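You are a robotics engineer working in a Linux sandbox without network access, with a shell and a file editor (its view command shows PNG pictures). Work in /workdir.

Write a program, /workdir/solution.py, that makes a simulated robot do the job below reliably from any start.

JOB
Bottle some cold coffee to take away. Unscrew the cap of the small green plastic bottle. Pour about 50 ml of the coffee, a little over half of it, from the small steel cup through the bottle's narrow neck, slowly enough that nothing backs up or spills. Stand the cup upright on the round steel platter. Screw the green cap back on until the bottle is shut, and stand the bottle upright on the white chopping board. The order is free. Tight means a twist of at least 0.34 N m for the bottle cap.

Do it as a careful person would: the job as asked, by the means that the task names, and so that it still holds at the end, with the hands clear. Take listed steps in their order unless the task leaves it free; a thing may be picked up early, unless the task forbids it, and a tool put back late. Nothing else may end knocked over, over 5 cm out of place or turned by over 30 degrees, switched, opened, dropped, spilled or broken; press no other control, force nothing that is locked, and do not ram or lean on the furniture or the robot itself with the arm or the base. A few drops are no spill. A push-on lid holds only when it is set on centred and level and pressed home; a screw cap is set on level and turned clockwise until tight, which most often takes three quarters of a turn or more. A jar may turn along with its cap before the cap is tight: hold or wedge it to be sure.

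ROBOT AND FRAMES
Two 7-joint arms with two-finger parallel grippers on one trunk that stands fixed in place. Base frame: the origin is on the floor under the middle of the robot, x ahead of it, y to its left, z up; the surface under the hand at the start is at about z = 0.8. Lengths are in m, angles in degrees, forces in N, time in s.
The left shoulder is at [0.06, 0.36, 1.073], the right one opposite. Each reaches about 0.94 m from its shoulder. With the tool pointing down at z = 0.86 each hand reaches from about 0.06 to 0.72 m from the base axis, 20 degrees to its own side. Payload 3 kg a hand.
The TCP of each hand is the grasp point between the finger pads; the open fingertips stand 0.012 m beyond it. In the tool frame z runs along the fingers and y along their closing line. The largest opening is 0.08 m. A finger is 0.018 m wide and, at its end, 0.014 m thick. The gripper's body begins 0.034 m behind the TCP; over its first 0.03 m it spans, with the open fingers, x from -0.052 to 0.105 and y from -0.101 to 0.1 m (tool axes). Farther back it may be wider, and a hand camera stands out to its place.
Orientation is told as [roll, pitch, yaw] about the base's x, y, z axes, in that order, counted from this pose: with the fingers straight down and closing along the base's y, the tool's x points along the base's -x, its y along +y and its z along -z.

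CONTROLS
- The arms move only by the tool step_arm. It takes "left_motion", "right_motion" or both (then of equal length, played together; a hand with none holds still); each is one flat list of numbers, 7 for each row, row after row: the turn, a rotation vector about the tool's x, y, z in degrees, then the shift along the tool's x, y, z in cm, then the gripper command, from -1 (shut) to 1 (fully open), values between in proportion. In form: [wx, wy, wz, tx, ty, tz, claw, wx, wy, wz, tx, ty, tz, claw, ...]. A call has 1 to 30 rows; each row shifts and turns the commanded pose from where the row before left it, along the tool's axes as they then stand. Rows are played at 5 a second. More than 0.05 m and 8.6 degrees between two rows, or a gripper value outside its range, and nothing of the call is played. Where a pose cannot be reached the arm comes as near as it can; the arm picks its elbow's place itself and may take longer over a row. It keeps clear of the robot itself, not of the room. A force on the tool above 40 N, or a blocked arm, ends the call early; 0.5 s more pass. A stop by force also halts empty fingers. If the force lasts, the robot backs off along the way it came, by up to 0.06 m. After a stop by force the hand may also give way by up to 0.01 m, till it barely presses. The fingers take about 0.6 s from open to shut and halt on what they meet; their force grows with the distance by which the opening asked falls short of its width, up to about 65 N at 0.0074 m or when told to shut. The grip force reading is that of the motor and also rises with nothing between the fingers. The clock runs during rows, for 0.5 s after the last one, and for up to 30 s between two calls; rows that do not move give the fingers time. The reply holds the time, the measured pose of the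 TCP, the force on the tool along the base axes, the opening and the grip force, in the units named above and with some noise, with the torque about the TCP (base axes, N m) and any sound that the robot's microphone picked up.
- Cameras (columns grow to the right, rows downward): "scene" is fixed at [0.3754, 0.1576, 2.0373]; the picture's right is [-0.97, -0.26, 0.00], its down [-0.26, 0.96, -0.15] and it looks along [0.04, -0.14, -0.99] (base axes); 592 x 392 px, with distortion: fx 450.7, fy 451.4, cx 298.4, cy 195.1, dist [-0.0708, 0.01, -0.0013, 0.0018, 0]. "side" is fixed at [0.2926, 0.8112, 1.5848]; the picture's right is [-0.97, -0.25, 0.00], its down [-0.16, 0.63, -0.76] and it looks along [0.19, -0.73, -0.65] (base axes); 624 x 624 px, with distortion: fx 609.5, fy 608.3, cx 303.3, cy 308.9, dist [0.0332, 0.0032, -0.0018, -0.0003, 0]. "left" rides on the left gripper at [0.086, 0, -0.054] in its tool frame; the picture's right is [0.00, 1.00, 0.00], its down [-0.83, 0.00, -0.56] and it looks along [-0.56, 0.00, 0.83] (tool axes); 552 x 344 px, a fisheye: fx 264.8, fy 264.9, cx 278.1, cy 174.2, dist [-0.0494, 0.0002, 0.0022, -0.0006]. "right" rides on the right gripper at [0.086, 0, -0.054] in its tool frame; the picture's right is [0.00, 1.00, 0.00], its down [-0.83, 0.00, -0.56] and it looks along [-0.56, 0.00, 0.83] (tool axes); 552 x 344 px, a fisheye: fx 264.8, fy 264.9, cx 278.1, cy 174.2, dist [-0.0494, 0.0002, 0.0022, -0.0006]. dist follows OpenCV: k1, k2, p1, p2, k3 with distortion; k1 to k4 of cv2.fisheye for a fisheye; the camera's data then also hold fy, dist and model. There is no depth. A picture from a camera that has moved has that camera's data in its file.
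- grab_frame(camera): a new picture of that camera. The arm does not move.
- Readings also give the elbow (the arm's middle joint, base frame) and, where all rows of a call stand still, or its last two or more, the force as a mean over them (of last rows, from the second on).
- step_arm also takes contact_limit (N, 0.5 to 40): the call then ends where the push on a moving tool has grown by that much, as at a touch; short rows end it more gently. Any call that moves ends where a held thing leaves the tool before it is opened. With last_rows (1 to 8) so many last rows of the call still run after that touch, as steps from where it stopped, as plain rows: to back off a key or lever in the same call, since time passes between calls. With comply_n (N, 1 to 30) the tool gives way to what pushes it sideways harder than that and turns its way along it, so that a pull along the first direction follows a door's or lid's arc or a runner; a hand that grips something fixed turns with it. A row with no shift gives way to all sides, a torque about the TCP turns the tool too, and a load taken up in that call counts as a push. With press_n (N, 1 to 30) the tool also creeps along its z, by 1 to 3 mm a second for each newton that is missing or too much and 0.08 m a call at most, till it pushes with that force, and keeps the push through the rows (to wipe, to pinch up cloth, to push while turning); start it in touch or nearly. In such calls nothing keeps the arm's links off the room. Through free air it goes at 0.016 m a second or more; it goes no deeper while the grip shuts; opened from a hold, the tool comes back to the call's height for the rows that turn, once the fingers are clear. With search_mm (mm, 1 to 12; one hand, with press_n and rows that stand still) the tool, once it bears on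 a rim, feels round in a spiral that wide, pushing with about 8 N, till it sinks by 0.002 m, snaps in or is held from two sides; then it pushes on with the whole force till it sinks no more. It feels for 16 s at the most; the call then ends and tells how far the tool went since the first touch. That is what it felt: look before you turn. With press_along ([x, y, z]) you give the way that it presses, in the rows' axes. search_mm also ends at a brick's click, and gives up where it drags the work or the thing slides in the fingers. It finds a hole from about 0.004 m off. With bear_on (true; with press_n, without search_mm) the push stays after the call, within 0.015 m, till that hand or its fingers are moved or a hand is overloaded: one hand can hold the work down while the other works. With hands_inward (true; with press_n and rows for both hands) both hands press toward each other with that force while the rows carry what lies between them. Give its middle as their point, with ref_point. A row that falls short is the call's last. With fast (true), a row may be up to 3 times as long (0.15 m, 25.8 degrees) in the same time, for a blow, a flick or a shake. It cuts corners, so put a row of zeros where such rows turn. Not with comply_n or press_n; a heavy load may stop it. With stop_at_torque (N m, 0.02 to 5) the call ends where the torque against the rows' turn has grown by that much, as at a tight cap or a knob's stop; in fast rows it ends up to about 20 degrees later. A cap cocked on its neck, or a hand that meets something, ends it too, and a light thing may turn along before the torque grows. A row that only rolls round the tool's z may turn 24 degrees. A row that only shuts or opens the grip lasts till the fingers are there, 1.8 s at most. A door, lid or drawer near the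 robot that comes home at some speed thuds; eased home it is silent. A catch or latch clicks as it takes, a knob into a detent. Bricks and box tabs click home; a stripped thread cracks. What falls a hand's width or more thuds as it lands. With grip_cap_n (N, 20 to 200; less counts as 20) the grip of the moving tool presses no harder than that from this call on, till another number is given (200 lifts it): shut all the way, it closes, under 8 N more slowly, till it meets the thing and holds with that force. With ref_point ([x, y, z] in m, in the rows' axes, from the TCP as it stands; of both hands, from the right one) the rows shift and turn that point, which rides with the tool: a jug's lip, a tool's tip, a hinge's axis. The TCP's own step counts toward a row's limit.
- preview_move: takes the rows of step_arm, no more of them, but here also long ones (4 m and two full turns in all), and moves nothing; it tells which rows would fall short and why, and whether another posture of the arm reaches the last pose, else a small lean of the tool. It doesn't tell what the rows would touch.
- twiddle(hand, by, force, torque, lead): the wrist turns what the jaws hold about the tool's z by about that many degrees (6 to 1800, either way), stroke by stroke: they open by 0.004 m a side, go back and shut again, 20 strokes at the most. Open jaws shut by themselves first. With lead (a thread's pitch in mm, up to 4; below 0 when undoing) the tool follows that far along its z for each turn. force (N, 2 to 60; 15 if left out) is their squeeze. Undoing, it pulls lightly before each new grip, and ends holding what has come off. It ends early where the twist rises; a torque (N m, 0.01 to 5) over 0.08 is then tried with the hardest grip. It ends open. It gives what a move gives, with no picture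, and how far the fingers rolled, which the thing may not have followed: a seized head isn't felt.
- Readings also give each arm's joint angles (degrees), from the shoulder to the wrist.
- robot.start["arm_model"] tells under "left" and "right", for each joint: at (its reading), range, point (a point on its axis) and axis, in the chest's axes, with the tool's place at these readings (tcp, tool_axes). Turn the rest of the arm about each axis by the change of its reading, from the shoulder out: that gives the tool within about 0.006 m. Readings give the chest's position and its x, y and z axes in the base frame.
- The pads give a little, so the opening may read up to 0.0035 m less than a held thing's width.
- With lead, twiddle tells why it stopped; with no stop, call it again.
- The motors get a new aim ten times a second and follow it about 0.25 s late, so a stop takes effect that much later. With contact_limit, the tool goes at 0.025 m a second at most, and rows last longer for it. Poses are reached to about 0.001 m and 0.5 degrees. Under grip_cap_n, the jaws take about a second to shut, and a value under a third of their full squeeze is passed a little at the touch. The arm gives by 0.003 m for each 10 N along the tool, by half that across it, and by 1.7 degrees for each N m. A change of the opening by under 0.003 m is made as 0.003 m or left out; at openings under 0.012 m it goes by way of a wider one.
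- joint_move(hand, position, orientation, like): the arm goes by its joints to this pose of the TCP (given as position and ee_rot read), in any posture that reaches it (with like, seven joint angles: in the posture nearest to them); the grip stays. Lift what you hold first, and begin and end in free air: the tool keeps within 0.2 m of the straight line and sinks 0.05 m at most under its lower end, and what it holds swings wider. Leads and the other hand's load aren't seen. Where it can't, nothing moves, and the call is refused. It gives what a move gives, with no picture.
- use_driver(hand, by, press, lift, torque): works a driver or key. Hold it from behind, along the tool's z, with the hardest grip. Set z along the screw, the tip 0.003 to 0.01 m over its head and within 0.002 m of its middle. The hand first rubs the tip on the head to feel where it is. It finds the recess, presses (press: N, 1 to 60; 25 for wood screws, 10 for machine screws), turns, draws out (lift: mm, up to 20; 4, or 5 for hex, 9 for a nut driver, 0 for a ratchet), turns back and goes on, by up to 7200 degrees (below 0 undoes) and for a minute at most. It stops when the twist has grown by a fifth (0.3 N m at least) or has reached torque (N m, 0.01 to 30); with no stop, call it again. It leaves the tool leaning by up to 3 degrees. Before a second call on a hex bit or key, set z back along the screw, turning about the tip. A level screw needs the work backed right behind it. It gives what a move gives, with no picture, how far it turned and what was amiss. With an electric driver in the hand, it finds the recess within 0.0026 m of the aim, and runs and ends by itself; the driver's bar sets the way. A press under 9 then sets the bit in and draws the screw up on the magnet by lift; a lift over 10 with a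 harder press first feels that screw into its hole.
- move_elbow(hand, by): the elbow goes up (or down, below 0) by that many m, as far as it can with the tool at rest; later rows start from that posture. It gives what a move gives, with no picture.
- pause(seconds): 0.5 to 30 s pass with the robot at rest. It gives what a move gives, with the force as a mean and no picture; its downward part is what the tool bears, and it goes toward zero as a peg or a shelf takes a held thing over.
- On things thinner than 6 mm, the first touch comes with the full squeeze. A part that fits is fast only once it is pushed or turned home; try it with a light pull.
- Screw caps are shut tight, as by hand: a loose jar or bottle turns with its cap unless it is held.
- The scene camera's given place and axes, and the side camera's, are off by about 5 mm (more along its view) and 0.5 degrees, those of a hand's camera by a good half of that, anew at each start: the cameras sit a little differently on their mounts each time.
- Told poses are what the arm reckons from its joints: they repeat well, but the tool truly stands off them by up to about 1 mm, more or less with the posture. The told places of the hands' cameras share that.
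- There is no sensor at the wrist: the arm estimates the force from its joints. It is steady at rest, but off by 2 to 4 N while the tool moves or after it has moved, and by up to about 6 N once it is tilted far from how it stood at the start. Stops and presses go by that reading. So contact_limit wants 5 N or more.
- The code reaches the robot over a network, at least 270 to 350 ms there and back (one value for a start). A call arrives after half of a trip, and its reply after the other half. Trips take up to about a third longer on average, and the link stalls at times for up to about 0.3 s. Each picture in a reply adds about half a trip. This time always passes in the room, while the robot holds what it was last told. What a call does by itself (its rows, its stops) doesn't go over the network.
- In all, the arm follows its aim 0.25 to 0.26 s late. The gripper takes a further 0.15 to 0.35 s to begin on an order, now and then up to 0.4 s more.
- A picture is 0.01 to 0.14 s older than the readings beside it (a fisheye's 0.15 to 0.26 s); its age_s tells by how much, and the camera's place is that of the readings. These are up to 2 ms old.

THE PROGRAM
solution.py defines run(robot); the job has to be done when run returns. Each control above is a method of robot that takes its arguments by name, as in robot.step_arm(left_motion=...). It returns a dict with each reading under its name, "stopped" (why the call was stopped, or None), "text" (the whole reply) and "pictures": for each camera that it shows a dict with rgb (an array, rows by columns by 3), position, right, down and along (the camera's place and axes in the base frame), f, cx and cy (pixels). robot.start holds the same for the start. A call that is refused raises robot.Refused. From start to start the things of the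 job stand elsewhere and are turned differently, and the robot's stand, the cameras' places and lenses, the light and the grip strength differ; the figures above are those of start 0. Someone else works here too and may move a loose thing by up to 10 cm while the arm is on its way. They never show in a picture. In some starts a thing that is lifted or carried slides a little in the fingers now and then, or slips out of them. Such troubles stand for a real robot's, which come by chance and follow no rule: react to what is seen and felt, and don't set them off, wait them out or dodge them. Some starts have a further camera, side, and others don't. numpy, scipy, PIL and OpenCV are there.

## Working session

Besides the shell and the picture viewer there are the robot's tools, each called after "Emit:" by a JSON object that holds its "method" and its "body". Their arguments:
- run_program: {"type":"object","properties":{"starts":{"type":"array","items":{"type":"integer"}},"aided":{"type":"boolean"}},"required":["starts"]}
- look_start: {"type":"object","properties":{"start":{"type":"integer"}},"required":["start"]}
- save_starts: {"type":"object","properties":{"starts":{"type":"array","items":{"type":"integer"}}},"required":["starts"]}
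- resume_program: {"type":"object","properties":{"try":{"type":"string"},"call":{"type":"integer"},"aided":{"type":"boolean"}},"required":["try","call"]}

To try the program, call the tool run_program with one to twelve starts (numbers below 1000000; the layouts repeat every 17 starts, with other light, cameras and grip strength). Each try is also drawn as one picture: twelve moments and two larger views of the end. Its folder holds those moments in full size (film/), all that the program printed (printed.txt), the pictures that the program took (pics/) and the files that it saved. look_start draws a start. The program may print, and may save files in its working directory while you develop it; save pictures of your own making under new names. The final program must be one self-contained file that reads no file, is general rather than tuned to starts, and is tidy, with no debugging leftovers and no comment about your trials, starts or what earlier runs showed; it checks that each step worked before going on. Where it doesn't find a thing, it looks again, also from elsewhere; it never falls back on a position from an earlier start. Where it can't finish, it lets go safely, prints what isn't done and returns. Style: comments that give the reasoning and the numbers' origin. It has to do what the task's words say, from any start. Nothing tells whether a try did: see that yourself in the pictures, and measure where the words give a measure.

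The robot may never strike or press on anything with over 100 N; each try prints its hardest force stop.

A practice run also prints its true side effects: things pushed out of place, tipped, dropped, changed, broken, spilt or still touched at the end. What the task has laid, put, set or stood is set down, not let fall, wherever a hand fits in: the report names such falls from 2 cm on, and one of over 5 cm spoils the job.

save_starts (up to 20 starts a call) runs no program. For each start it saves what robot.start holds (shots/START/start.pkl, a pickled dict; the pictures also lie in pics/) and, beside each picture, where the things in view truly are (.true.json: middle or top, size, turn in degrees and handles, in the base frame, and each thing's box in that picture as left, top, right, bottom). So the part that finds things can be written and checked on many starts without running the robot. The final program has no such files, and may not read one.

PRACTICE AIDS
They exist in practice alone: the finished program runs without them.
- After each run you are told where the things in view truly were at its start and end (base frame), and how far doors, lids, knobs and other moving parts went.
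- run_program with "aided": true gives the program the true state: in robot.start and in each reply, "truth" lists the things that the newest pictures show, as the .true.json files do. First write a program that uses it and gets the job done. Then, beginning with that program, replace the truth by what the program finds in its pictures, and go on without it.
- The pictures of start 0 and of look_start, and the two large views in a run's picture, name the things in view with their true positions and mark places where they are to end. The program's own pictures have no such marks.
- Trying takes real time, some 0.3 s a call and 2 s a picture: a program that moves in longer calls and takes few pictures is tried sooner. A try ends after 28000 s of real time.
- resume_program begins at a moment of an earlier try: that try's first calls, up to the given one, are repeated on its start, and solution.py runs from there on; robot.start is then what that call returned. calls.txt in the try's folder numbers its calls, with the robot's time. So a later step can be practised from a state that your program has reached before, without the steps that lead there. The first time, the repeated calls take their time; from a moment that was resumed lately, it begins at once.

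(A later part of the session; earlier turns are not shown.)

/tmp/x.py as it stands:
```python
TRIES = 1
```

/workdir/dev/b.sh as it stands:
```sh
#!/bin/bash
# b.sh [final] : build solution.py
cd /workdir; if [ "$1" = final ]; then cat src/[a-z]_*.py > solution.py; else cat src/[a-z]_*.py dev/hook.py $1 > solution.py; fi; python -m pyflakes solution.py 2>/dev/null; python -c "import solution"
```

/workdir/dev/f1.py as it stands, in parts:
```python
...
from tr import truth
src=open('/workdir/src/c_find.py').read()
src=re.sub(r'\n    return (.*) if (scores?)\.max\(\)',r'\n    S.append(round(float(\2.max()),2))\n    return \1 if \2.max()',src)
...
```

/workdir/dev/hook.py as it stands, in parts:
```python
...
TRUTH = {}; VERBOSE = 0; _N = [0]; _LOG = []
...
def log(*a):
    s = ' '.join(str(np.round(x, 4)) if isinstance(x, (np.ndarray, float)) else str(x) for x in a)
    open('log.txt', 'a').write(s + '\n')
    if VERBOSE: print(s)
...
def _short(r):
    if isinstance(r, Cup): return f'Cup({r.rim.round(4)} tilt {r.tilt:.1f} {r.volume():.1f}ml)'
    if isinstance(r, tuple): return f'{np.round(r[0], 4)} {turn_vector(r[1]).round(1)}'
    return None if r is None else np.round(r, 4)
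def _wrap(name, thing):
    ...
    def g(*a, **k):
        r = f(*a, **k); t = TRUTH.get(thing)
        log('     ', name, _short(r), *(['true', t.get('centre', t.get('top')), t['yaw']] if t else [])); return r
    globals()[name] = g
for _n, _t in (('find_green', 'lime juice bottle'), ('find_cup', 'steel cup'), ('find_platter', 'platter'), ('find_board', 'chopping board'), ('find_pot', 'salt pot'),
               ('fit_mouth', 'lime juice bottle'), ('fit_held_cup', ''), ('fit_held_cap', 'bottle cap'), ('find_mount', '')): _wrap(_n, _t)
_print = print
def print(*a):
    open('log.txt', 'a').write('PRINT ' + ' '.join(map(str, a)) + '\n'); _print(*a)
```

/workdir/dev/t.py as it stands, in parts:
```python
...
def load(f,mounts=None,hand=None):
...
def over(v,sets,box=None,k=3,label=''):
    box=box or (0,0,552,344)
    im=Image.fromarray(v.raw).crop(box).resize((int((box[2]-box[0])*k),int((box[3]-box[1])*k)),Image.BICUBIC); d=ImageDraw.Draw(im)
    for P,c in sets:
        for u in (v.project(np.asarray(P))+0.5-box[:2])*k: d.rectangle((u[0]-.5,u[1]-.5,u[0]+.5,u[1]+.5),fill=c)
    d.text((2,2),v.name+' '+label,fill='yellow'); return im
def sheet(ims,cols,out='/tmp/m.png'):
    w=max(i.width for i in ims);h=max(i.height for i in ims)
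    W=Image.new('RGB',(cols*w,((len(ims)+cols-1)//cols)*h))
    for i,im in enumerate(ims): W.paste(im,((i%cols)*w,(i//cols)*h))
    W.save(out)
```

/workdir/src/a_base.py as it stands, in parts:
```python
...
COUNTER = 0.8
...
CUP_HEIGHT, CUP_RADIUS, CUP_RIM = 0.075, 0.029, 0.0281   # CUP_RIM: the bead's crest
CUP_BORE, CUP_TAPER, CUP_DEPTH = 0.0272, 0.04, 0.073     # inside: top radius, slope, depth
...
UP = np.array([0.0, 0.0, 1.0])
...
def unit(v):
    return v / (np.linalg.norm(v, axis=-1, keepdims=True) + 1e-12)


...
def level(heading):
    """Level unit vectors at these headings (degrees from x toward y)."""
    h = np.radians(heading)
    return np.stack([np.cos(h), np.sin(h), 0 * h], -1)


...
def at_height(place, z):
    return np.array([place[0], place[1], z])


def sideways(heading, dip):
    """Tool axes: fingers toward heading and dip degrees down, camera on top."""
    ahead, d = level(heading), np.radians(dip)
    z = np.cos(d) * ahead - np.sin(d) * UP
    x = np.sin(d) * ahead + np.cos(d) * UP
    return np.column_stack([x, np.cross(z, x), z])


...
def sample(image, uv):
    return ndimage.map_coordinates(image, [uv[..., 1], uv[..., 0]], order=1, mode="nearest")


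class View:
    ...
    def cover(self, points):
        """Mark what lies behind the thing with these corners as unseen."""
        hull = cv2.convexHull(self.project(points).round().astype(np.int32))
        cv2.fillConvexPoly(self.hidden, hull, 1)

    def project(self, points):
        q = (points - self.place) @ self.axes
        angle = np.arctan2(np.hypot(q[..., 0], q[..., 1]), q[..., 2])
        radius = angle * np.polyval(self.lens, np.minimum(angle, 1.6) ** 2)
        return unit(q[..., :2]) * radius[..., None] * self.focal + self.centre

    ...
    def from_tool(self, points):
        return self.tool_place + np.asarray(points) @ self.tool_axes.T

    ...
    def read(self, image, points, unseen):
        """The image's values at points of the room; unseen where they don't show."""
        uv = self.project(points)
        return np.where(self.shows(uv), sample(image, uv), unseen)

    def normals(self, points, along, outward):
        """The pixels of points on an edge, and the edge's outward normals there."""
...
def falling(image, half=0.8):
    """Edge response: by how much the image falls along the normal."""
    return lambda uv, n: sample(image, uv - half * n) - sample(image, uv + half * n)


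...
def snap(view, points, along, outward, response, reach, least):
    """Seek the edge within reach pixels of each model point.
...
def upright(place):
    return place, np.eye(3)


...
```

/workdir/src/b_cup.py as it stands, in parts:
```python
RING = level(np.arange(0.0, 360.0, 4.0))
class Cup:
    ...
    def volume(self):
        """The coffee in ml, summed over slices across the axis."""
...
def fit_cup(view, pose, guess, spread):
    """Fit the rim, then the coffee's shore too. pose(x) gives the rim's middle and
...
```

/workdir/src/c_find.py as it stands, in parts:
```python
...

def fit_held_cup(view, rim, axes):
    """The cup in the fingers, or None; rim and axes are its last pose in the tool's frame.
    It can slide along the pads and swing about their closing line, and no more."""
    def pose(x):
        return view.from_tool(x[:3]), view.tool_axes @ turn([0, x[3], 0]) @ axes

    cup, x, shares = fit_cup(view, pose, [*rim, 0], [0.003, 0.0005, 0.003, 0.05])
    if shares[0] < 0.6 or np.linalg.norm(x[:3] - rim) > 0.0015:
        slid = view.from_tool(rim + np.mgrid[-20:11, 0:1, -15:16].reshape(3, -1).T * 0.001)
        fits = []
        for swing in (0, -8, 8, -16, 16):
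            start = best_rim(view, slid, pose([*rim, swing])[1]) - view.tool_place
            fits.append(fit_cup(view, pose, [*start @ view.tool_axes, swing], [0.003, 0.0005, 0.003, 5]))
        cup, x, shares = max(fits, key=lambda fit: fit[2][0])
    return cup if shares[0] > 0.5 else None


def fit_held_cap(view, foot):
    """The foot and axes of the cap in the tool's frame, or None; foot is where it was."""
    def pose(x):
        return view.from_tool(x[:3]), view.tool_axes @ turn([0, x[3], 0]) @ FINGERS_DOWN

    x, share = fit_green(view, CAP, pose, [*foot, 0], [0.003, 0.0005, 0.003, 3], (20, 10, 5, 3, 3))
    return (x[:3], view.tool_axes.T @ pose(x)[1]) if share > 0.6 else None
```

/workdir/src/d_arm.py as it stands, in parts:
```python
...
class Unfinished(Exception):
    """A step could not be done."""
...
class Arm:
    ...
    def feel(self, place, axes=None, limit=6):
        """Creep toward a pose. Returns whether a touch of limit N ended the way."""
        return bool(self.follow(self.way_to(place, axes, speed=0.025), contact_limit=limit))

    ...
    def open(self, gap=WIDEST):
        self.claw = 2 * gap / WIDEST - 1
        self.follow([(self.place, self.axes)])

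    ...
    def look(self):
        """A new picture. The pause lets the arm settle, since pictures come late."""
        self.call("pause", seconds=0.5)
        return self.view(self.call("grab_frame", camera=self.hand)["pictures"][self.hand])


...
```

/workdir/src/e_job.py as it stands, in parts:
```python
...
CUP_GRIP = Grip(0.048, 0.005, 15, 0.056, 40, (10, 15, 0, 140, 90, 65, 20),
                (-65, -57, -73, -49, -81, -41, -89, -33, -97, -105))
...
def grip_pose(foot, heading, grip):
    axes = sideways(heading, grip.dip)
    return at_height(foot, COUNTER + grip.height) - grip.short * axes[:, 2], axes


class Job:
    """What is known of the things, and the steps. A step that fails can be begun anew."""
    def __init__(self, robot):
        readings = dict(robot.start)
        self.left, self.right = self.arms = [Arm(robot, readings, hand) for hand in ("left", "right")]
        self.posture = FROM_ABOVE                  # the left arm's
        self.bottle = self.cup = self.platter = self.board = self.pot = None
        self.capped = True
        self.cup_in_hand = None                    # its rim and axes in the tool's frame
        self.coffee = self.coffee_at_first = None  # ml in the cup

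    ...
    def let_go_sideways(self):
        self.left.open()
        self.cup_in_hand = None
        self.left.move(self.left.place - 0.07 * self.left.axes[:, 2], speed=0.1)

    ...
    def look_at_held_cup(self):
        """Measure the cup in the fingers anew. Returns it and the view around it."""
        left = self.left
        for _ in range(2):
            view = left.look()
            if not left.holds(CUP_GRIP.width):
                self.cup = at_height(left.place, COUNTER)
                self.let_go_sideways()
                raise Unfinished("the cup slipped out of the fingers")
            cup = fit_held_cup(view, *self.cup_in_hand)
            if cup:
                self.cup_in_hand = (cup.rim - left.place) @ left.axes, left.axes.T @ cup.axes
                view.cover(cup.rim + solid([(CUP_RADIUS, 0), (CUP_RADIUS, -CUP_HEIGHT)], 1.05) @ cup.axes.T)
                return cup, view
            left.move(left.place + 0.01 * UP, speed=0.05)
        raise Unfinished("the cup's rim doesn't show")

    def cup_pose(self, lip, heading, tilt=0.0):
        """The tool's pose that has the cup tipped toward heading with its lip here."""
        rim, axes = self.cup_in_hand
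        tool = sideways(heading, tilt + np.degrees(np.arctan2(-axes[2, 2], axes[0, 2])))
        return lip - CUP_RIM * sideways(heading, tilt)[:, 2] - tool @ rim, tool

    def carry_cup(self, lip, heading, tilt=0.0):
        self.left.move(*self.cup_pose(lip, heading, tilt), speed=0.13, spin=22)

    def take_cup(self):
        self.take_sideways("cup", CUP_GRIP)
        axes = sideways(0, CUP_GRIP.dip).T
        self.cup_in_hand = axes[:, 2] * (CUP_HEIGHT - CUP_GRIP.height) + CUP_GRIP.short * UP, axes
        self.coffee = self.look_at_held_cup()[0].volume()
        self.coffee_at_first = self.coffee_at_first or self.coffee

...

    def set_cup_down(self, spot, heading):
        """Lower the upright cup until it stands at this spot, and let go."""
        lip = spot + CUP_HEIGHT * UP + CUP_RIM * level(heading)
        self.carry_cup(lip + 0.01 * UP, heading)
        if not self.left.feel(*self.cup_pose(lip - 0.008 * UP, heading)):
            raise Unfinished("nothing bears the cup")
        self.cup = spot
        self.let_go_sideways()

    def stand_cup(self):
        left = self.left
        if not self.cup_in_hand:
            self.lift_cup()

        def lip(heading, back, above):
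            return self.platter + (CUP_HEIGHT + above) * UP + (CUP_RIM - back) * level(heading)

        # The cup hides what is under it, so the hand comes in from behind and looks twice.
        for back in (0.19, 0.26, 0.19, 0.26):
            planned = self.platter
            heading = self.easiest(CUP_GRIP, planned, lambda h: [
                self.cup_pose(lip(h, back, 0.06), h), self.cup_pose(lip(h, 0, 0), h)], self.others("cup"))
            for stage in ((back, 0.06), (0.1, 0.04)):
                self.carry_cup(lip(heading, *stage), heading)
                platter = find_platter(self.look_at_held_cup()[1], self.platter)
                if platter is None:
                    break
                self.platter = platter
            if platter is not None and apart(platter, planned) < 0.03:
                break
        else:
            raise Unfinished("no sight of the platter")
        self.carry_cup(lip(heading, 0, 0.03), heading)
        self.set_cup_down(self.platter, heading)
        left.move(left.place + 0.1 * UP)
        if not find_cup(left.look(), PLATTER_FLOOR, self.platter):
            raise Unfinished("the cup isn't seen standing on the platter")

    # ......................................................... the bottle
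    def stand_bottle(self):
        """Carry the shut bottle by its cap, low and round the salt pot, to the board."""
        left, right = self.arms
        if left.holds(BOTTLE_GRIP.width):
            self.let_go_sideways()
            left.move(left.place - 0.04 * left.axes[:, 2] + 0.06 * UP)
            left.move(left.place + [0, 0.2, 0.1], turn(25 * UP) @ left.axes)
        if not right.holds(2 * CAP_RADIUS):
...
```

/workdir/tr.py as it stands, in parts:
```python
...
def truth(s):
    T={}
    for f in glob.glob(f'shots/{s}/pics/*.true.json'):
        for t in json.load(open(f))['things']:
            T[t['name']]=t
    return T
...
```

```bash
cd /workdir; cat > dev/c1.py <<'E'
exec(open('/workdir/dev/t.py').read())
ims=[]
for r in sys.argv[1:]:
  for f in sorted(glob.glob(f'runs/{r}/v*l.pkl')):
    v=load(f)
    if not .05<v.gap<.059: continue
    t=v.truth['steel cup']
    print(v.name,v.gap,((np.array(t['centre'])-v.tool_place)@v.tool_axes*1000).round(1),'dip',round(np.degrees(np.arcsin(-v.tool_axes[2,2])),1),{k:t[k] for k in t if k not in('name','centre','box')})
    ims.append(over(v,[],(150,110,400,330),k=1.2))
sheet(ims,6)
E
python dev/c1.py 026_start13 026_start6
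```

```text
v066l 0.0558 [-9.1 -0.5  9.7] dip 14.8 {'size': [0.058, 0.057, 0.075], 'yaw': 96.0, 'tilt': 0, 'foot_top_z': [0.8, 0.875]}
v070l 0.0558 [-9.5  0.3  9.9] dip 15.3 {'size': [0.058, 0.057, 0.075], 'yaw': 63.0, 'tilt': 1, 'foot_top_z': [0.968, 1.044]}
v073l 0.0558 [-9.4  0.2  9.5] dip 38.0 {'size': [0.058, 0.057, 0.075], 'yaw': 61.0, 'tilt': 23, 'foot_top_z': [0.912, 1.01]}
v076l 0.0558 [-9.8  0.5  9.3] dip 53.6 {'size': [0.058, 0.057, 0.075], 'yaw': 59.0, 'tilt': 39, 'foot_top_z': [0.905, 1.008]}
v079l 0.0558 [-9.1 -0.6  9. ] dip 60.1 {'size': [0.058, 0.057, 0.075], 'yaw': 57.0, 'tilt': 45, 'foot_top_z': [0.905, 1.008]}
v083l 0.0555 [-9.5 -0.2  9.3] dip 17.2 {'size': [0.058, 0.057, 0.075], 'yaw': 63.0, 'tilt': 2, 'foot_top_z': [0.917, 0.995]}
v086l 0.0549 [-5.3  0.1  7. ] dip 17.3 {'size': [0.058, 0.057, 0.075], 'yaw': 138.0, 'tilt': 5, 'foot_top_z': [0.866, 0.948]}
v089l 0.0549 [-4.7  0.2  7.5] dip 14.7 {'size': [0.058, 0.057, 0.075], 'yaw': 138.0, 'tilt': 3, 'foot_top_z': [0.844, 0.923]}
v066l 0.0554 [-9.7 -0.4  9.6] dip 14.5 {'size': [0.058, 0.057, 0.075], 'yaw': -56.0, 'tilt': 0, 'foot_top_z': [0.8, 0.875]}
v070l 0.055 [-9.4  0.3 10.3] dip 15.1 {'size': [0.058, 0.057, 0.075], 'yaw': -80.0, 'tilt': 1, 'foot_top_z': [0.967, 1.044]}
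v073l 0.055 [-9.6  0.  10.1] dip 37.9 {'size': [0.058, 0.057, 0.075], 'yaw': -79.0, 'tilt': 24, 'foot_top_z': [0.91, 1.009]}
v076l 0.055 [-9.8 -0.  10.3] dip 53.4 {'size': [0.058, 0.057, 0.075], 'yaw': -75.0, 'tilt': 40, 'foot_top_z': [0.903, 1.009]}
v079l 0.0547 [-8.8  0.5 13.2] dip 60.1 {'size': [0.058, 0.057, 0.075], 'yaw': -70.0, 'tilt': 44, 'foot_top_z': [0.902, 1.009]}
v083l 0.0546 [-8.7 -0.2 12. ] dip 15.0 {'size': [0.058, 0.057, 0.075], 'yaw': -78.0, 'tilt': 1, 'foot_top_z': [0.916, 0.993]}
v086l 0.0546 [-9.   0.3 12.7] dip 15.1 {'size': [0.058, 0.057, 0.075], 'yaw': -78.0, 'tilt': 1, 'foot_top_z': [0.967, 1.044]}
v089l 0.0546 [-9.5  0.2 12.5] dip 54.1 {'size': [0.058, 0.057, 0.075], 'yaw': -72.0, 'tilt': 38, 'foot_top_z': [0.918, 1.024]}
v092l 0.0546 [-9.1  0.1 12.9] dip 69.4 {'size': [0.058, 0.057, 0.075], 'yaw': -66.0, 'tilt': 53, 'foot_top_z': [0.914, 1.02]}
v095l 0.0546 [-9.1 -0.  12.8] dip 69.4 {'size': [0.058, 0.057, 0.075], 'yaw': -66.0, 'tilt': 53, 'foot_top_z': [0.924, 1.03]}
```

View /tmp/m.png

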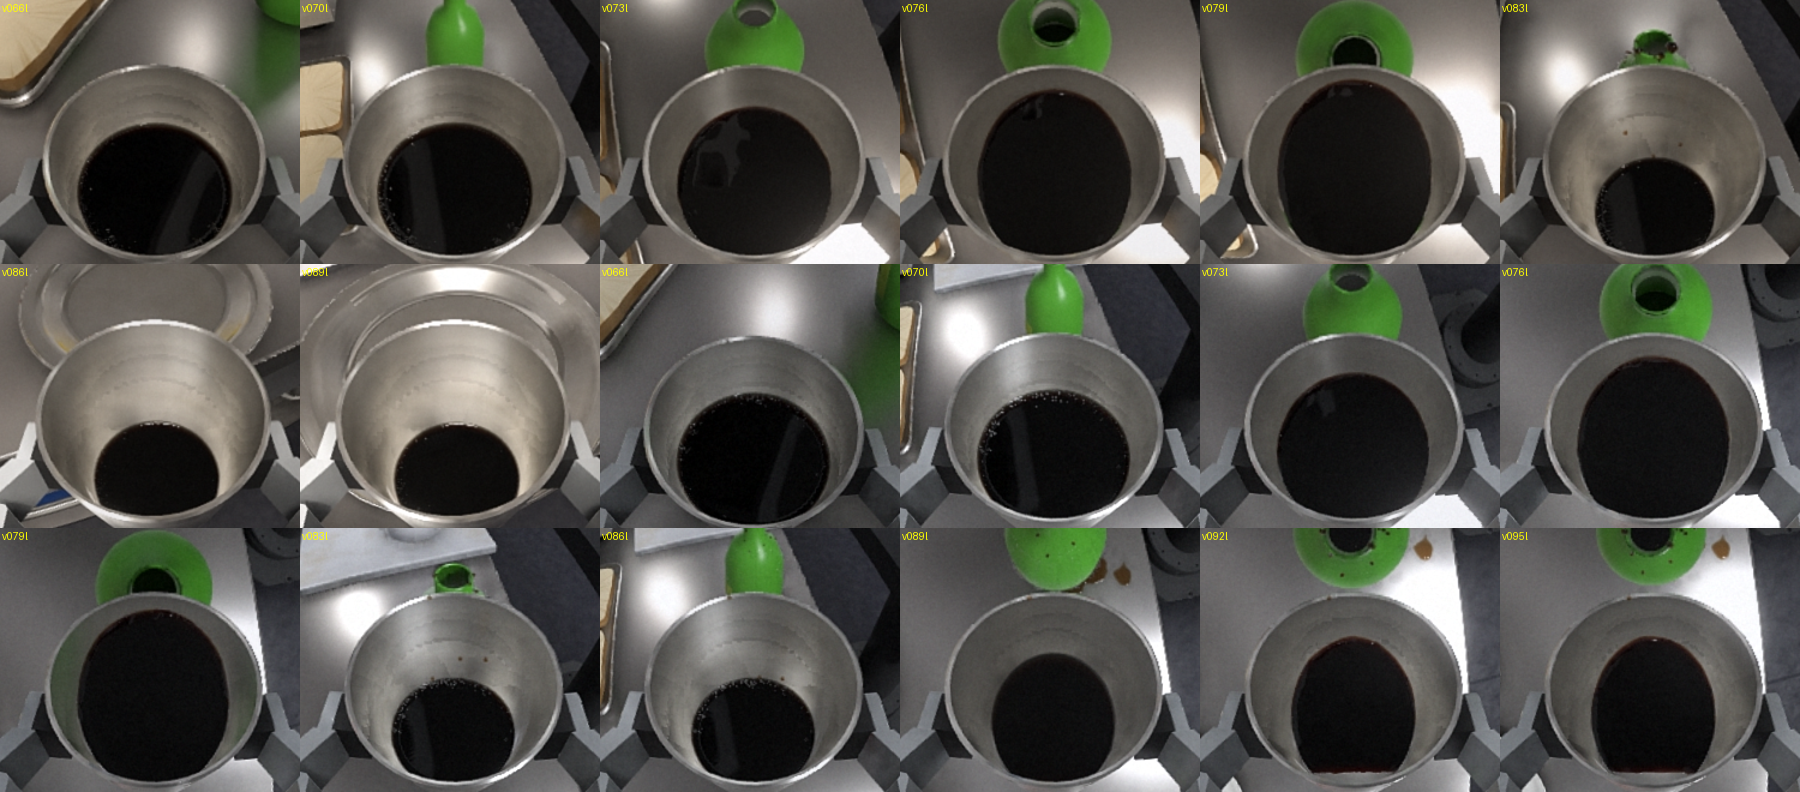

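```bash
cd /workdir; cat > /tmp/a.py <<'E'
exec(open('/workdir/dev/t.py').read())
ims=[]
axes=sideways(0,15).T; rim0=axes[:,2]*.027+.005*UP
for f in ('026_start13/v066l','026_start13/v079l','026_start13/v083l','026_start6/v066l','026_start6/v076l','025_start9/v060l','025_start9/v073l','025_start9/v080l'):
    v=load(f'runs/{f}.pkl')
    if '066' in f or '060' in f:
        c=fit_held_cup(v,rim0,axes); rim=(c.rim-v.tool_place)@v.tool_axes; print(rim)
    A=v.tool_axes@axes; out=level(np.arange(0,360,.4))@A.T; P=v.from_tool(rim)+CUP_RIM*out
    uv,n=v.normals(P,np.cross(A[:,2],out),out)
    k=v.focal[0]/np.linalg.norm(P-v.place,axis=1)
    o=np.linspace(.003,-.003,61)
    U=uv[None]+o[:,None,None]*(n*k[:,None])[None]
    im=np.dstack([sample(v.raw[...,i].astype(float),U) for i in range(3)]); im[[21,39],::10]=(255,0,0)
    ims.append(Image.fromarray(np.uint8(im)).resize((1800,122)))
sheet(ims,1)
E
python /tmp/a.py
```

```text
[ 0.0259  0.     -0.0009]
[ 0.0261 -0.0001 -0.0004]
[ 0.0267 -0.     -0.0012]
```

View /tmp/m.png

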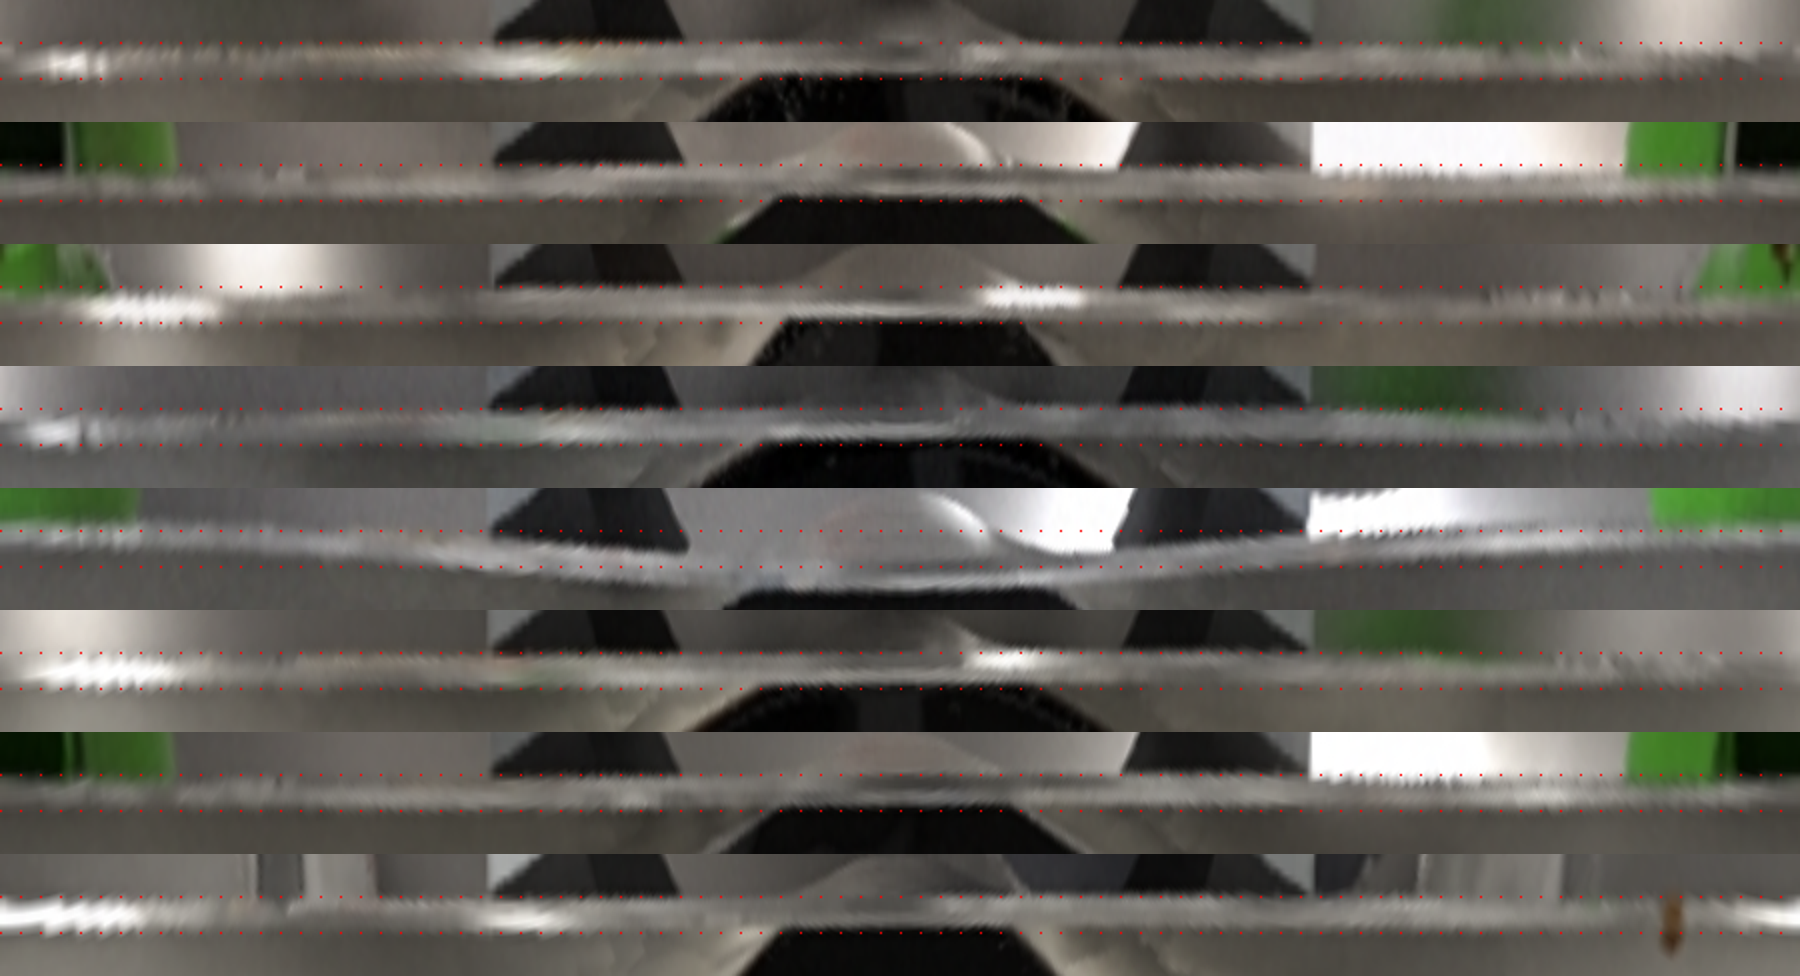

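```bash
cd /workdir; python - <<'E'
p='src/c_find.py'; s=open(p).read()
a=s.index("def fit_held_cup"); b=s.index("def fit_held_cap")
s=s[:a]+'''def fit_held_rim(view, last):
    """The held cup's rim as [x, y, z, dip] in the tool's frame, or None; dip is that of
    the fingers when the cup is upright. From its last pose, the cup can have slid along
    the pads and swung about their closing line, and no more."""
    light = np.log(view.grey + 20)

    def circle(x, radius):
        return view.from_tool(x[..., None, :3] + radius * RING @ sideways(0, x.flat[3]))

    def sides(x, half):
        """The bead is lighter than the inside; the background may be lighter or darker."""
        out = unit(circle(x, 1.0) - circle(x, 0.0))
        along, darker = np.roll(out, 1, 0) - np.roll(out, -1, 0), falling(light, half)
        return [(CUP_BORE, along, -out, darker),
                (CUP_RADIUS, along, out, lambda uv, n: abs(darker(uv, n)))]

    def contrast(xs):
        return sum(np.minimum(response(view.project(circle(xs, radius)), view.normals(
            circle(last, radius), along, out)[1]), 0.2).mean(1)
            for radius, along, out, response in sides(last, 2.0))

    def edges(x, reach):
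        for radius, along, out, response in sides(x, 0.8):
            yield view, lambda y, radius=radius: circle(y, radius), snap(
                view, circle(x, radius), along, out, response, reach, 0.05)

    slides = np.mgrid[-10:11, 0:1, -10:11, 0:1].reshape(4, -1).T * 0.001
    # The wider searches run only if the cup isn't where it was.
    for shifts, swings in ((0 * slides[:1], [0]), (slides, [-3, 0, 3]), (2 * slides, range(-18, 19, 3))):
        poses = [last + shifts + [0, 0, 0, swing] for swing in swings]
        start = np.vstack(poses)[np.concatenate([contrast(xs) for xs in poses]).argmax()]
        x, shares = fit_edges(edges, start, [0.003, 0.001, 0.003, 3], (3, 2.5, 2, 2))
        if shares[0] > 0.8 and shares[1] > 0.45:
            return x
    return None


'''+s[b:]
open(p,'w').write(s)
E
cat > dev/c2.py <<'E'
exec(open('/workdir/dev/t.py').read())
_fe=fit_edges; SH=[]
def fit_edges(*a,**k):
    r=_fe(*a,**k); SH.append(np.round(r[1],2)); return r
for r in sys.argv[1:]:
  last=np.r_[sideways(0,15)[2]*.027+.005*UP,15]; print(r)
  for f in sorted(glob.glob(f'runs/{r}/v*l.pkl')):
    v=load(f)
    if not .05<v.gap<.059: continue
    t=v.truth['steel cup']; SH.clear(); t0=time.time()
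    x=fit_held_rim(v,last); sh=list(SH); t1=time.time()-t0
    if x is None: print(v.name,'NONE',sh); continue
    last=x; A=v.tool_axes@sideways(0,x[3]).T
    cup,_,s2=fit_cup(v,lambda _:(v.from_tool(x[:3]),A),[],[])
    print(v.name,(x*[1000,1000,1000,1]).round(1),'tilt',round(cup.tilt,1),t['tilt'],'err',((cup.rim-.0375*cup.axis-t['centre'])@v.tool_axes*1000).round(1),round(cup.volume(),1),*sh,round(t1,2))
E
python dev/c2.py 025_start9 026_start13 026_start6
```

```text
025_start9
v060l [27.   0.1 -1.4 14.6] tilt 0.5 0 err [-0.2 -0.4 -0.9] 87.8 [0.89 0.88] 0.07
v064l [27.   0.1 -1.4 14.7] tilt 0.3 0 err [ 0.5  0.3 -1.3] 87.5 [0.83 0.79] 0.05
v067l [26.8  0.1 -1.3 15. ] tilt 23.0 23 err [ 0.1 -0.2 -0.9] 86.3 [0.98 0.7 ] 0.06
v070l [26.8  0.1 -1.3 14.9] tilt 38.3 38 err [ 0.7 -0.1 -1. ] 84.2 [0.98 0.77] 0.04
v073l [26.8  0.  -1.3 15.1] tilt 45.2 45 err [ 0.  -0.6 -0.5] 82.3 [0.98 0.89] 0.04
v077l [27.   0.1 -1.4 14.7] tilt 0.2 0 err [ 0.2 -0.3 -1.7] 38.2 [0.82 0.83] 0.05
v080l [26.9  0.1 -1.4 14.9] tilt 0.2 0 err [ 0.  -0.1 -0.6] 38.1 [0.86 0.86] 0.04
v083l [26.8  0.1 -1.4 15. ] tilt 0.2 0 err [-0.1  0.5 -1. ] 38.0 [0.89 0.83] 0.05
v086l [26.9  0.1 -1.4 14.9] tilt 0.3 0 err [ 0.2 -0.5 -0.9] 38.4 [0.88 0.96] 0.05
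v089l [27.   0.  -1.4 14.8] tilt 0.4 0 err [ 0.6 -0.3 -0.7] 38.3 [0.94 0.81] 0.04
v092l [26.9  0.1 -1.4 14.9] tilt 0.2 0 err [-0.1 -0.7 -1.2] 38.2 [0.91 0.89] 0.04
v095l [27.   0.  -1.4 14.8] tilt 0.3 0 err [ 0.5 -0.2 -0.8] 38.2 [0.94 0.83] 0.05
v098l [26.9  0.1 -1.4 15. ] tilt 0.2 0 err [ 0.2 -0.4 -0.8] 38.0 [0.87 0.89] 0.04
v101l [27.   0.1 -1.4 14.9] tilt 0.3 0 err [ 0.5 -0.2 -1. ] 38.2 [0.94 0.8 ] 0.04
v104l [26.9  0.1 -1.4 14.8] tilt 0.4 0 err [-0.1 -0.3 -1.2] 38.5 [0.9  0.97] 0.04
026_start13
v066l [25.9 -0.  -1.  14.7] tilt 0.3 0 err [-1.2  0.5 -1.2] 87.8 [0.86 0.96] 0.04
v070l [26.  -0.  -1.  14.7] tilt 0.6 1 err [-0.8 -0.4 -1.4] 88.0 [0.97 0.76] 0.04
v073l [25.8 -0.  -0.9 15. ] tilt 23.0 23 err [-1.1 -0.2 -0.7] 85.8 [1.   0.82] 0.04
v076l [25.8 -0.  -0.9 14.7] tilt 38.9 39 err [-0.6 -0.5 -0.7] 84.5 [0.97 0.8 ] 0.04
v079l [25.8 -0.1 -0.9 14.8] tilt 45.3 45 err [-1.3  0.5 -0.3] 83.1 [0.97 0.87] 0.04
v083l [25.9 -0.  -1.  14.9] tilt 2.3 2 err [-0.9  0.2 -0.7] 31.2 [0.91 0.86] 0.04
v086l [30.6 -0.3 -2.3 12.6] tilt 4.7 5 err [-0.8 -0.5 -1.1] 27.2 [0.22 0.77] [0.94 0.84] 0.13
v089l [30.6 -0.4 -2.3 12.5] tilt 2.2 3 err [-1.3 -0.6 -1.7] 27.8 [0.93 0.82] 0.04
026_start6
v066l [26.3  0.  -0.7 14.4] tilt 0.1 0 err [-0.3  0.4 -1. ] 88.0 [0.9  0.88] 0.05
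v070l [26.8  0.1  0.8 13.6] tilt 1.5 1 err [-0.2 -0.2 -0.7] 87.8 [0.97 0.84] 0.05
v073l [26.6  0.1  0.8 13.9] tilt 24.0 24 err [-0.1  0.  -0.3] 86.4 [0.99 0.89] 0.04
v076l [26.6  0.1  0.8 13.8] tilt 39.6 40 err [ 0.   0.1 -0.5] 83.9 [0.97 0.84] 0.04
v079l [27.   0.   1.1 16.7] tilt 43.4 44 err [-0.1 -0.5 -1.3] 84.0 [0.56 0.76] [0.97 0.92] 0.12
v083l [27.1  0.   1.  16.6] tilt 1.6 1 err [-0.2  0.2 -0.3] 41.4 [0.88 0.81] 0.04
v086l [27.1  0.   1.  16.5] tilt 1.4 1 err [ 0.1 -0.2 -1.1] 41.7 [0.88 0.86] 0.04
v089l [27.   0.   1.  16.6] tilt 37.5 38 err [ 0.6 -0.2 -0.7] 41.5 [0.96 0.92] 0.04
v092l [27.  -0.   1.1 16.5] tilt 52.9 53 err [ 0.1 -0.1 -1.2] 36.9 [0.84 0.81] 0.04
v095l [27.  -0.   1.  16.5] tilt 52.9 53 err [ 0.1  0.  -1.2] 37.3 [0.82 0.8 ] 0.04
```

```bash
cd /workdir; python - <<'E'
p='src/c_find.py'; s=open(p).read()
s=s.replace('''    # The wider searches run only if the cup isn't where it was.
''','''    # The wider searches run only if the cup isn't plainly where it was.
    fits = []
''')
s=s.replace('''        x, shares = fit_edges(edges, start, [0.003, 0.001, 0.003, 3], (3, 2.5, 2, 2))
        if shares[0] > 0.8 and shares[1] > 0.45:
            return x
    return None
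''','''        fits.append(fit_edges(edges, start, [0.003, 0.001, 0.003, 3], (3, 2.5, 2, 2)))
        x, shares = max(fits, key=lambda fit: sum(fit[1]))
        if shares[0] > 0.8 and shares[1] > 0.65:
            break
    return x if min(shares) > 0.5 else None
''')
open(p,'w').write(s)
p='src/e_job.py'; s=open(p).read()
s=s.replace("self.cup_in_hand = None                    # its rim and axes in the tool's frame","self.cup_in_hand = None                    # its rim in the tool's frame, and the dip")
a=s.index("            cup = fit_held_cup(view"); b=s.index("                view.cover(cup.rim")
s=s[:a]+'''            rim = fit_held_rim(view, np.r_[self.cup_in_hand])
            if rim is not None:
                self.cup_in_hand = rim[:3], rim[3]
                pose = view.from_tool(rim[:3]), left.axes @ sideways(0, rim[3]).T
                cup = fit_cup(view, lambda _: pose, [], [])[0]
'''+s[b:]
s=s.replace('''        rim, axes = self.cup_in_hand
        tool = sideways(heading, tilt + np.degrees(np.arctan2(-axes[2, 2], axes[0, 2])))
''','''        rim, dip = self.cup_in_hand
        tool = sideways(heading, tilt + dip)
''')
s=s.replace('''        axes = sideways(0, CUP_GRIP.dip).T
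        self.cup_in_hand = axes[:, 2] * (CUP_HEIGHT - CUP_GRIP.height) + CUP_GRIP.short * UP, axes
''','''        place, axes = grip_pose(self.cup, 0, CUP_GRIP)
        self.cup_in_hand = (at_height(self.cup, COUNTER + CUP_HEIGHT) - place) @ axes, CUP_GRIP.dip
''')
a=s.index("    def set_cup_down"); b=s.index("    def stand_cup")
s=s[:a]+'''    def set_cup_down(self, spot, heading):
        """Lower the upright cup until it stands at this spot, and let go."""
        left = self.left
        lip = spot + CUP_HEIGHT * UP + CUP_RIM * level(heading)
        # This clears the platter's brim, in case that has come under the cup.
        self.carry_cup(lip + 0.03 * UP, heading)
        self.look_at_held_cup()
        touched = left.feel(*self.cup_pose(lip - 0.012 * UP, heading))
        cup = self.look_at_held_cup()[0]
        if not touched or cup.rim[2] > lip[2] + 0.004:
            self.carry_cup(lip + 0.04 * UP, heading)
            raise Unfinished("the cup finds no flat ground")
        left.open()
        rim = fit_held_rim(left.look(), np.r_[self.cup_in_hand])
        self.cup = spot
        self.let_go_sideways()
        if rim is None:
            raise Unfinished("the cup isn't seen standing")

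'''+s[b:]
a=s.index("        self.carry_cup(lip(heading, 0, 0.03), heading)"); b=s.index("    # ......................................................... the bottle")
s=s[:a]+'''        self.set_cup_down(self.platter, heading)

'''+s[b:]
s=s.replace('''        self.left.open()
        self.cup_in_hand = None
''','''        if self.left.claw < 1:
            self.left.open()
        self.cup_in_hand = None
''')
open(p,'w').write(s)
p='dev/hook.py'; s=open(p).read()
s=s.replace("('fit_held_cup', '')","('fit_held_rim', '')")
s=s.replace("t['yaw']] if t","t['yaw'], t.get('tilt')] if t")
s+='''
_lh = Job.look_at_held_cup
def _l2(self):
    r = _lh(self); log('      ', _short(r[0]), 'true tilt', TRUTH.get('steel cup', {}).get('tilt')); return r
Job.look_at_held_cup = _l2
'''
open(p,'w').write(s)
E
dev/b.sh /tmp/x.py
```

```text
(no output)
```

Emit:
{"method": "run_program", "body": {"starts": [13,6], "aided": true}}

```text
start 13: the program ran to its end; ended at 173 s after 96 calls; force stops 0; side effects: lime bottle/cap is still touched; pick cup is still touched; picture: runs/027_start13/film.png
truly, at the start (base frame, m): lime juice bottle middle [0.414, 0.27, 0.871], turned 9.0 degrees; steel cup middle [0.509, 0.328, 0.838], turned 96.0 degrees; platter top [0.44, 0.701, 0.804], turned -85.0 degrees; white chopping board top [0.442, -0.319, 0.814], turned -174.0 degrees; bottle cap middle [0.414, 0.27, 0.938], turned 9.0 degrees; slice of bread middle [0.717, -0.187, 1.004]; slice of bread middle [0.719, -0.186, 0.991]; slice of bread middle [0.719, -0.187, 0.979]; left press lid middle [0.817, -0.134, 1.051], turned to 17.5 degrees (shut 0.0, open 42.0); slice of bread middle [0.719, -0.187, 0.966]; left press dial middle [0.611, -0.15, 0.864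], turned to 0.0 degrees (shut 0.0, open 240.0); slice of bread middle [0.661, 0.121, 0.81]
truly, at the end (base frame, m): lime juice bottle middle [0.465, 0.135, 0.871], turned -22.0 degrees; steel cup middle [0.441, 0.69, 0.882], turned 138.0 degrees; platter top [0.44, 0.701, 0.804], turned -85.0 degrees; white chopping board top [0.442, -0.319, 0.814], turned -174.0 degrees; bottle cap middle [0.419, -0.199, 1.025], turned -159.0 degrees; steel platter middle [0.44, 0.701, 0.811], turned -85.0 degrees; slice of tomato middle [0.645, 0.66, 0.808], turned -140.0 degrees; slice of tomato middle [0.645, 0.73, 0.808], turned -100.0 degrees; slice of tomato middle [0.645, 0.59, 0.808], turned 180.0 degrees; drip tray middle [0.628, -0.254, 0.915], turned 180.0 degrees; left press dial middle [0.611, -0.15, 0.864], turned to 0.0 degrees (shut 0.0, open 240.0); chopping board middle [0.446, -0.357, 0.807], turned -174.0 degrees; salad tray middle [0.705, 0.685, 0.807], turned 180.0 degrees; slice of cucumber middle [0.715, 0.69, 0.807], turned -80.0 degrees; left counter drawer middle [0.504, 0.882, 0.676], slid to 0.0 (shut 0.0, open 0.38); salt pot cap middle [0.495, -0.481, 0.965], turned -174.0 degrees
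truly, parts that move: left press lid turns from 0 (shut) to 42 (open) degrees: 17.5 at the start, 17.5 to 17.5 on the way, 17.5 at the end; left press dial turns from 0 (shut) to 240 (open) degrees: 0 at the start, 0 to 0 on the way, 0 at the end; right press dial turns from 0 (shut) to 240 (open) degrees: 0 at the start, 0 to 0 on the way, 0 at the end; right press lid turns from 0 (shut) to 42 (open) degrees: 20.5 at the start, 20.5 to 20.5 on the way, 20.5 at the end; right counter drawer slides from 0 (shut) to 380 (open) mm: 0 at the start, 0 to 0 on the way, 0 at the end; left counter drawer slides from 0 (shut) to 380 (open) mm: 0 at the start, 0 to 0 on the way, 0 at the end
Poured about 50 ml.
Trying to stand the cup on the platter: the cup finds no flat ground
Not done: stand the cup on the platter; find the board; screw the cap on; stand the bottle on the board.

start 6: the program ran to its end; ended at 212 s after 123 calls; force stops 0; side effects: lime bottle is still touched; lime bottle/cap is still touched; picture: runs/027_start6/film.png
truly, at the start (base frame, m): lime juice bottle middle [0.463, 0.167, 0.871], turned 64.0 degrees; steel cup middle [0.541, 0.286, 0.838], turned -56.0 degrees; platter top [0.476, 0.634, 0.804], turned -77.0 degrees; white chopping board top [0.524, -0.262, 0.814], turned 6.0 degrees; salt pot cap middle [0.472, -0.1, 0.965], turned 6.0 degrees; bottle cap middle [0.463, 0.167, 0.938], turned 64.0 degrees; salt pot middle [0.472, -0.1, 0.887], turned 6.0 degrees
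truly, at the end (base frame, m): lime juice bottle middle [0.465, 0.136, 0.872], turned 53.0 degrees; steel cup middle [0.481, 0.631, 0.842], turned -11.0 degrees; platter top [0.476, 0.634, 0.804], turned -77.0 degrees; white chopping board top [0.524, -0.262, 0.814], turned 6.0 degrees; bottle cap middle [0.464, 0.135, 1.039], turned -145.0 degrees; salt pot middle [0.472, -0.1, 0.887], turned 6.0 degrees; salt pot cap middle [0.472, -0.1, 0.965], turned 6.0 degrees; right counter drawer middle [0.554, 0.297, 0.676], slid to 0.0 (shut 0.0, open 0.38); slice of bread middle [0.711, 0.187, 0.81]; slice of bread middle [0.711, 0.072, 0.81]; bread tray middle [0.77, 0.13, 0.807], turned -180.0 degrees; chopping board middle [0.52, -0.224, 0.807], turned 6.0 degrees; slice of bread middle [0.827, 0.188, 0.81]; slice of bread middle [0.826, 0.072, 0.81]; slice of cheese middle [0.75, 0.375, 0.811]; slice of cheese middle [0.75, 0.375, 0.808]
truly, parts that move: right press dial turns from 0 (shut) to 240 (open) degrees: 0 at the start, 0 to 0 on the way, 0 at the end; left press dial turns from 0 (shut) to 240 (open) degrees: 0 at the start, 0 to 0 on the way, 0 at the end; right counter drawer slides from 0 (shut) to 380 (open) mm: 0 at the start, 0 to 0 on the way, 0 at the end; left counter drawer slides from 0 (shut) to 380 (open) mm: 0 at the start, 0 to 0 on the way, 0 at the end
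Poured about 45 ml.
Trying to screw the cap on: the right arm fell short
Not done: screw the cap on; stand the bottle on the board.
```

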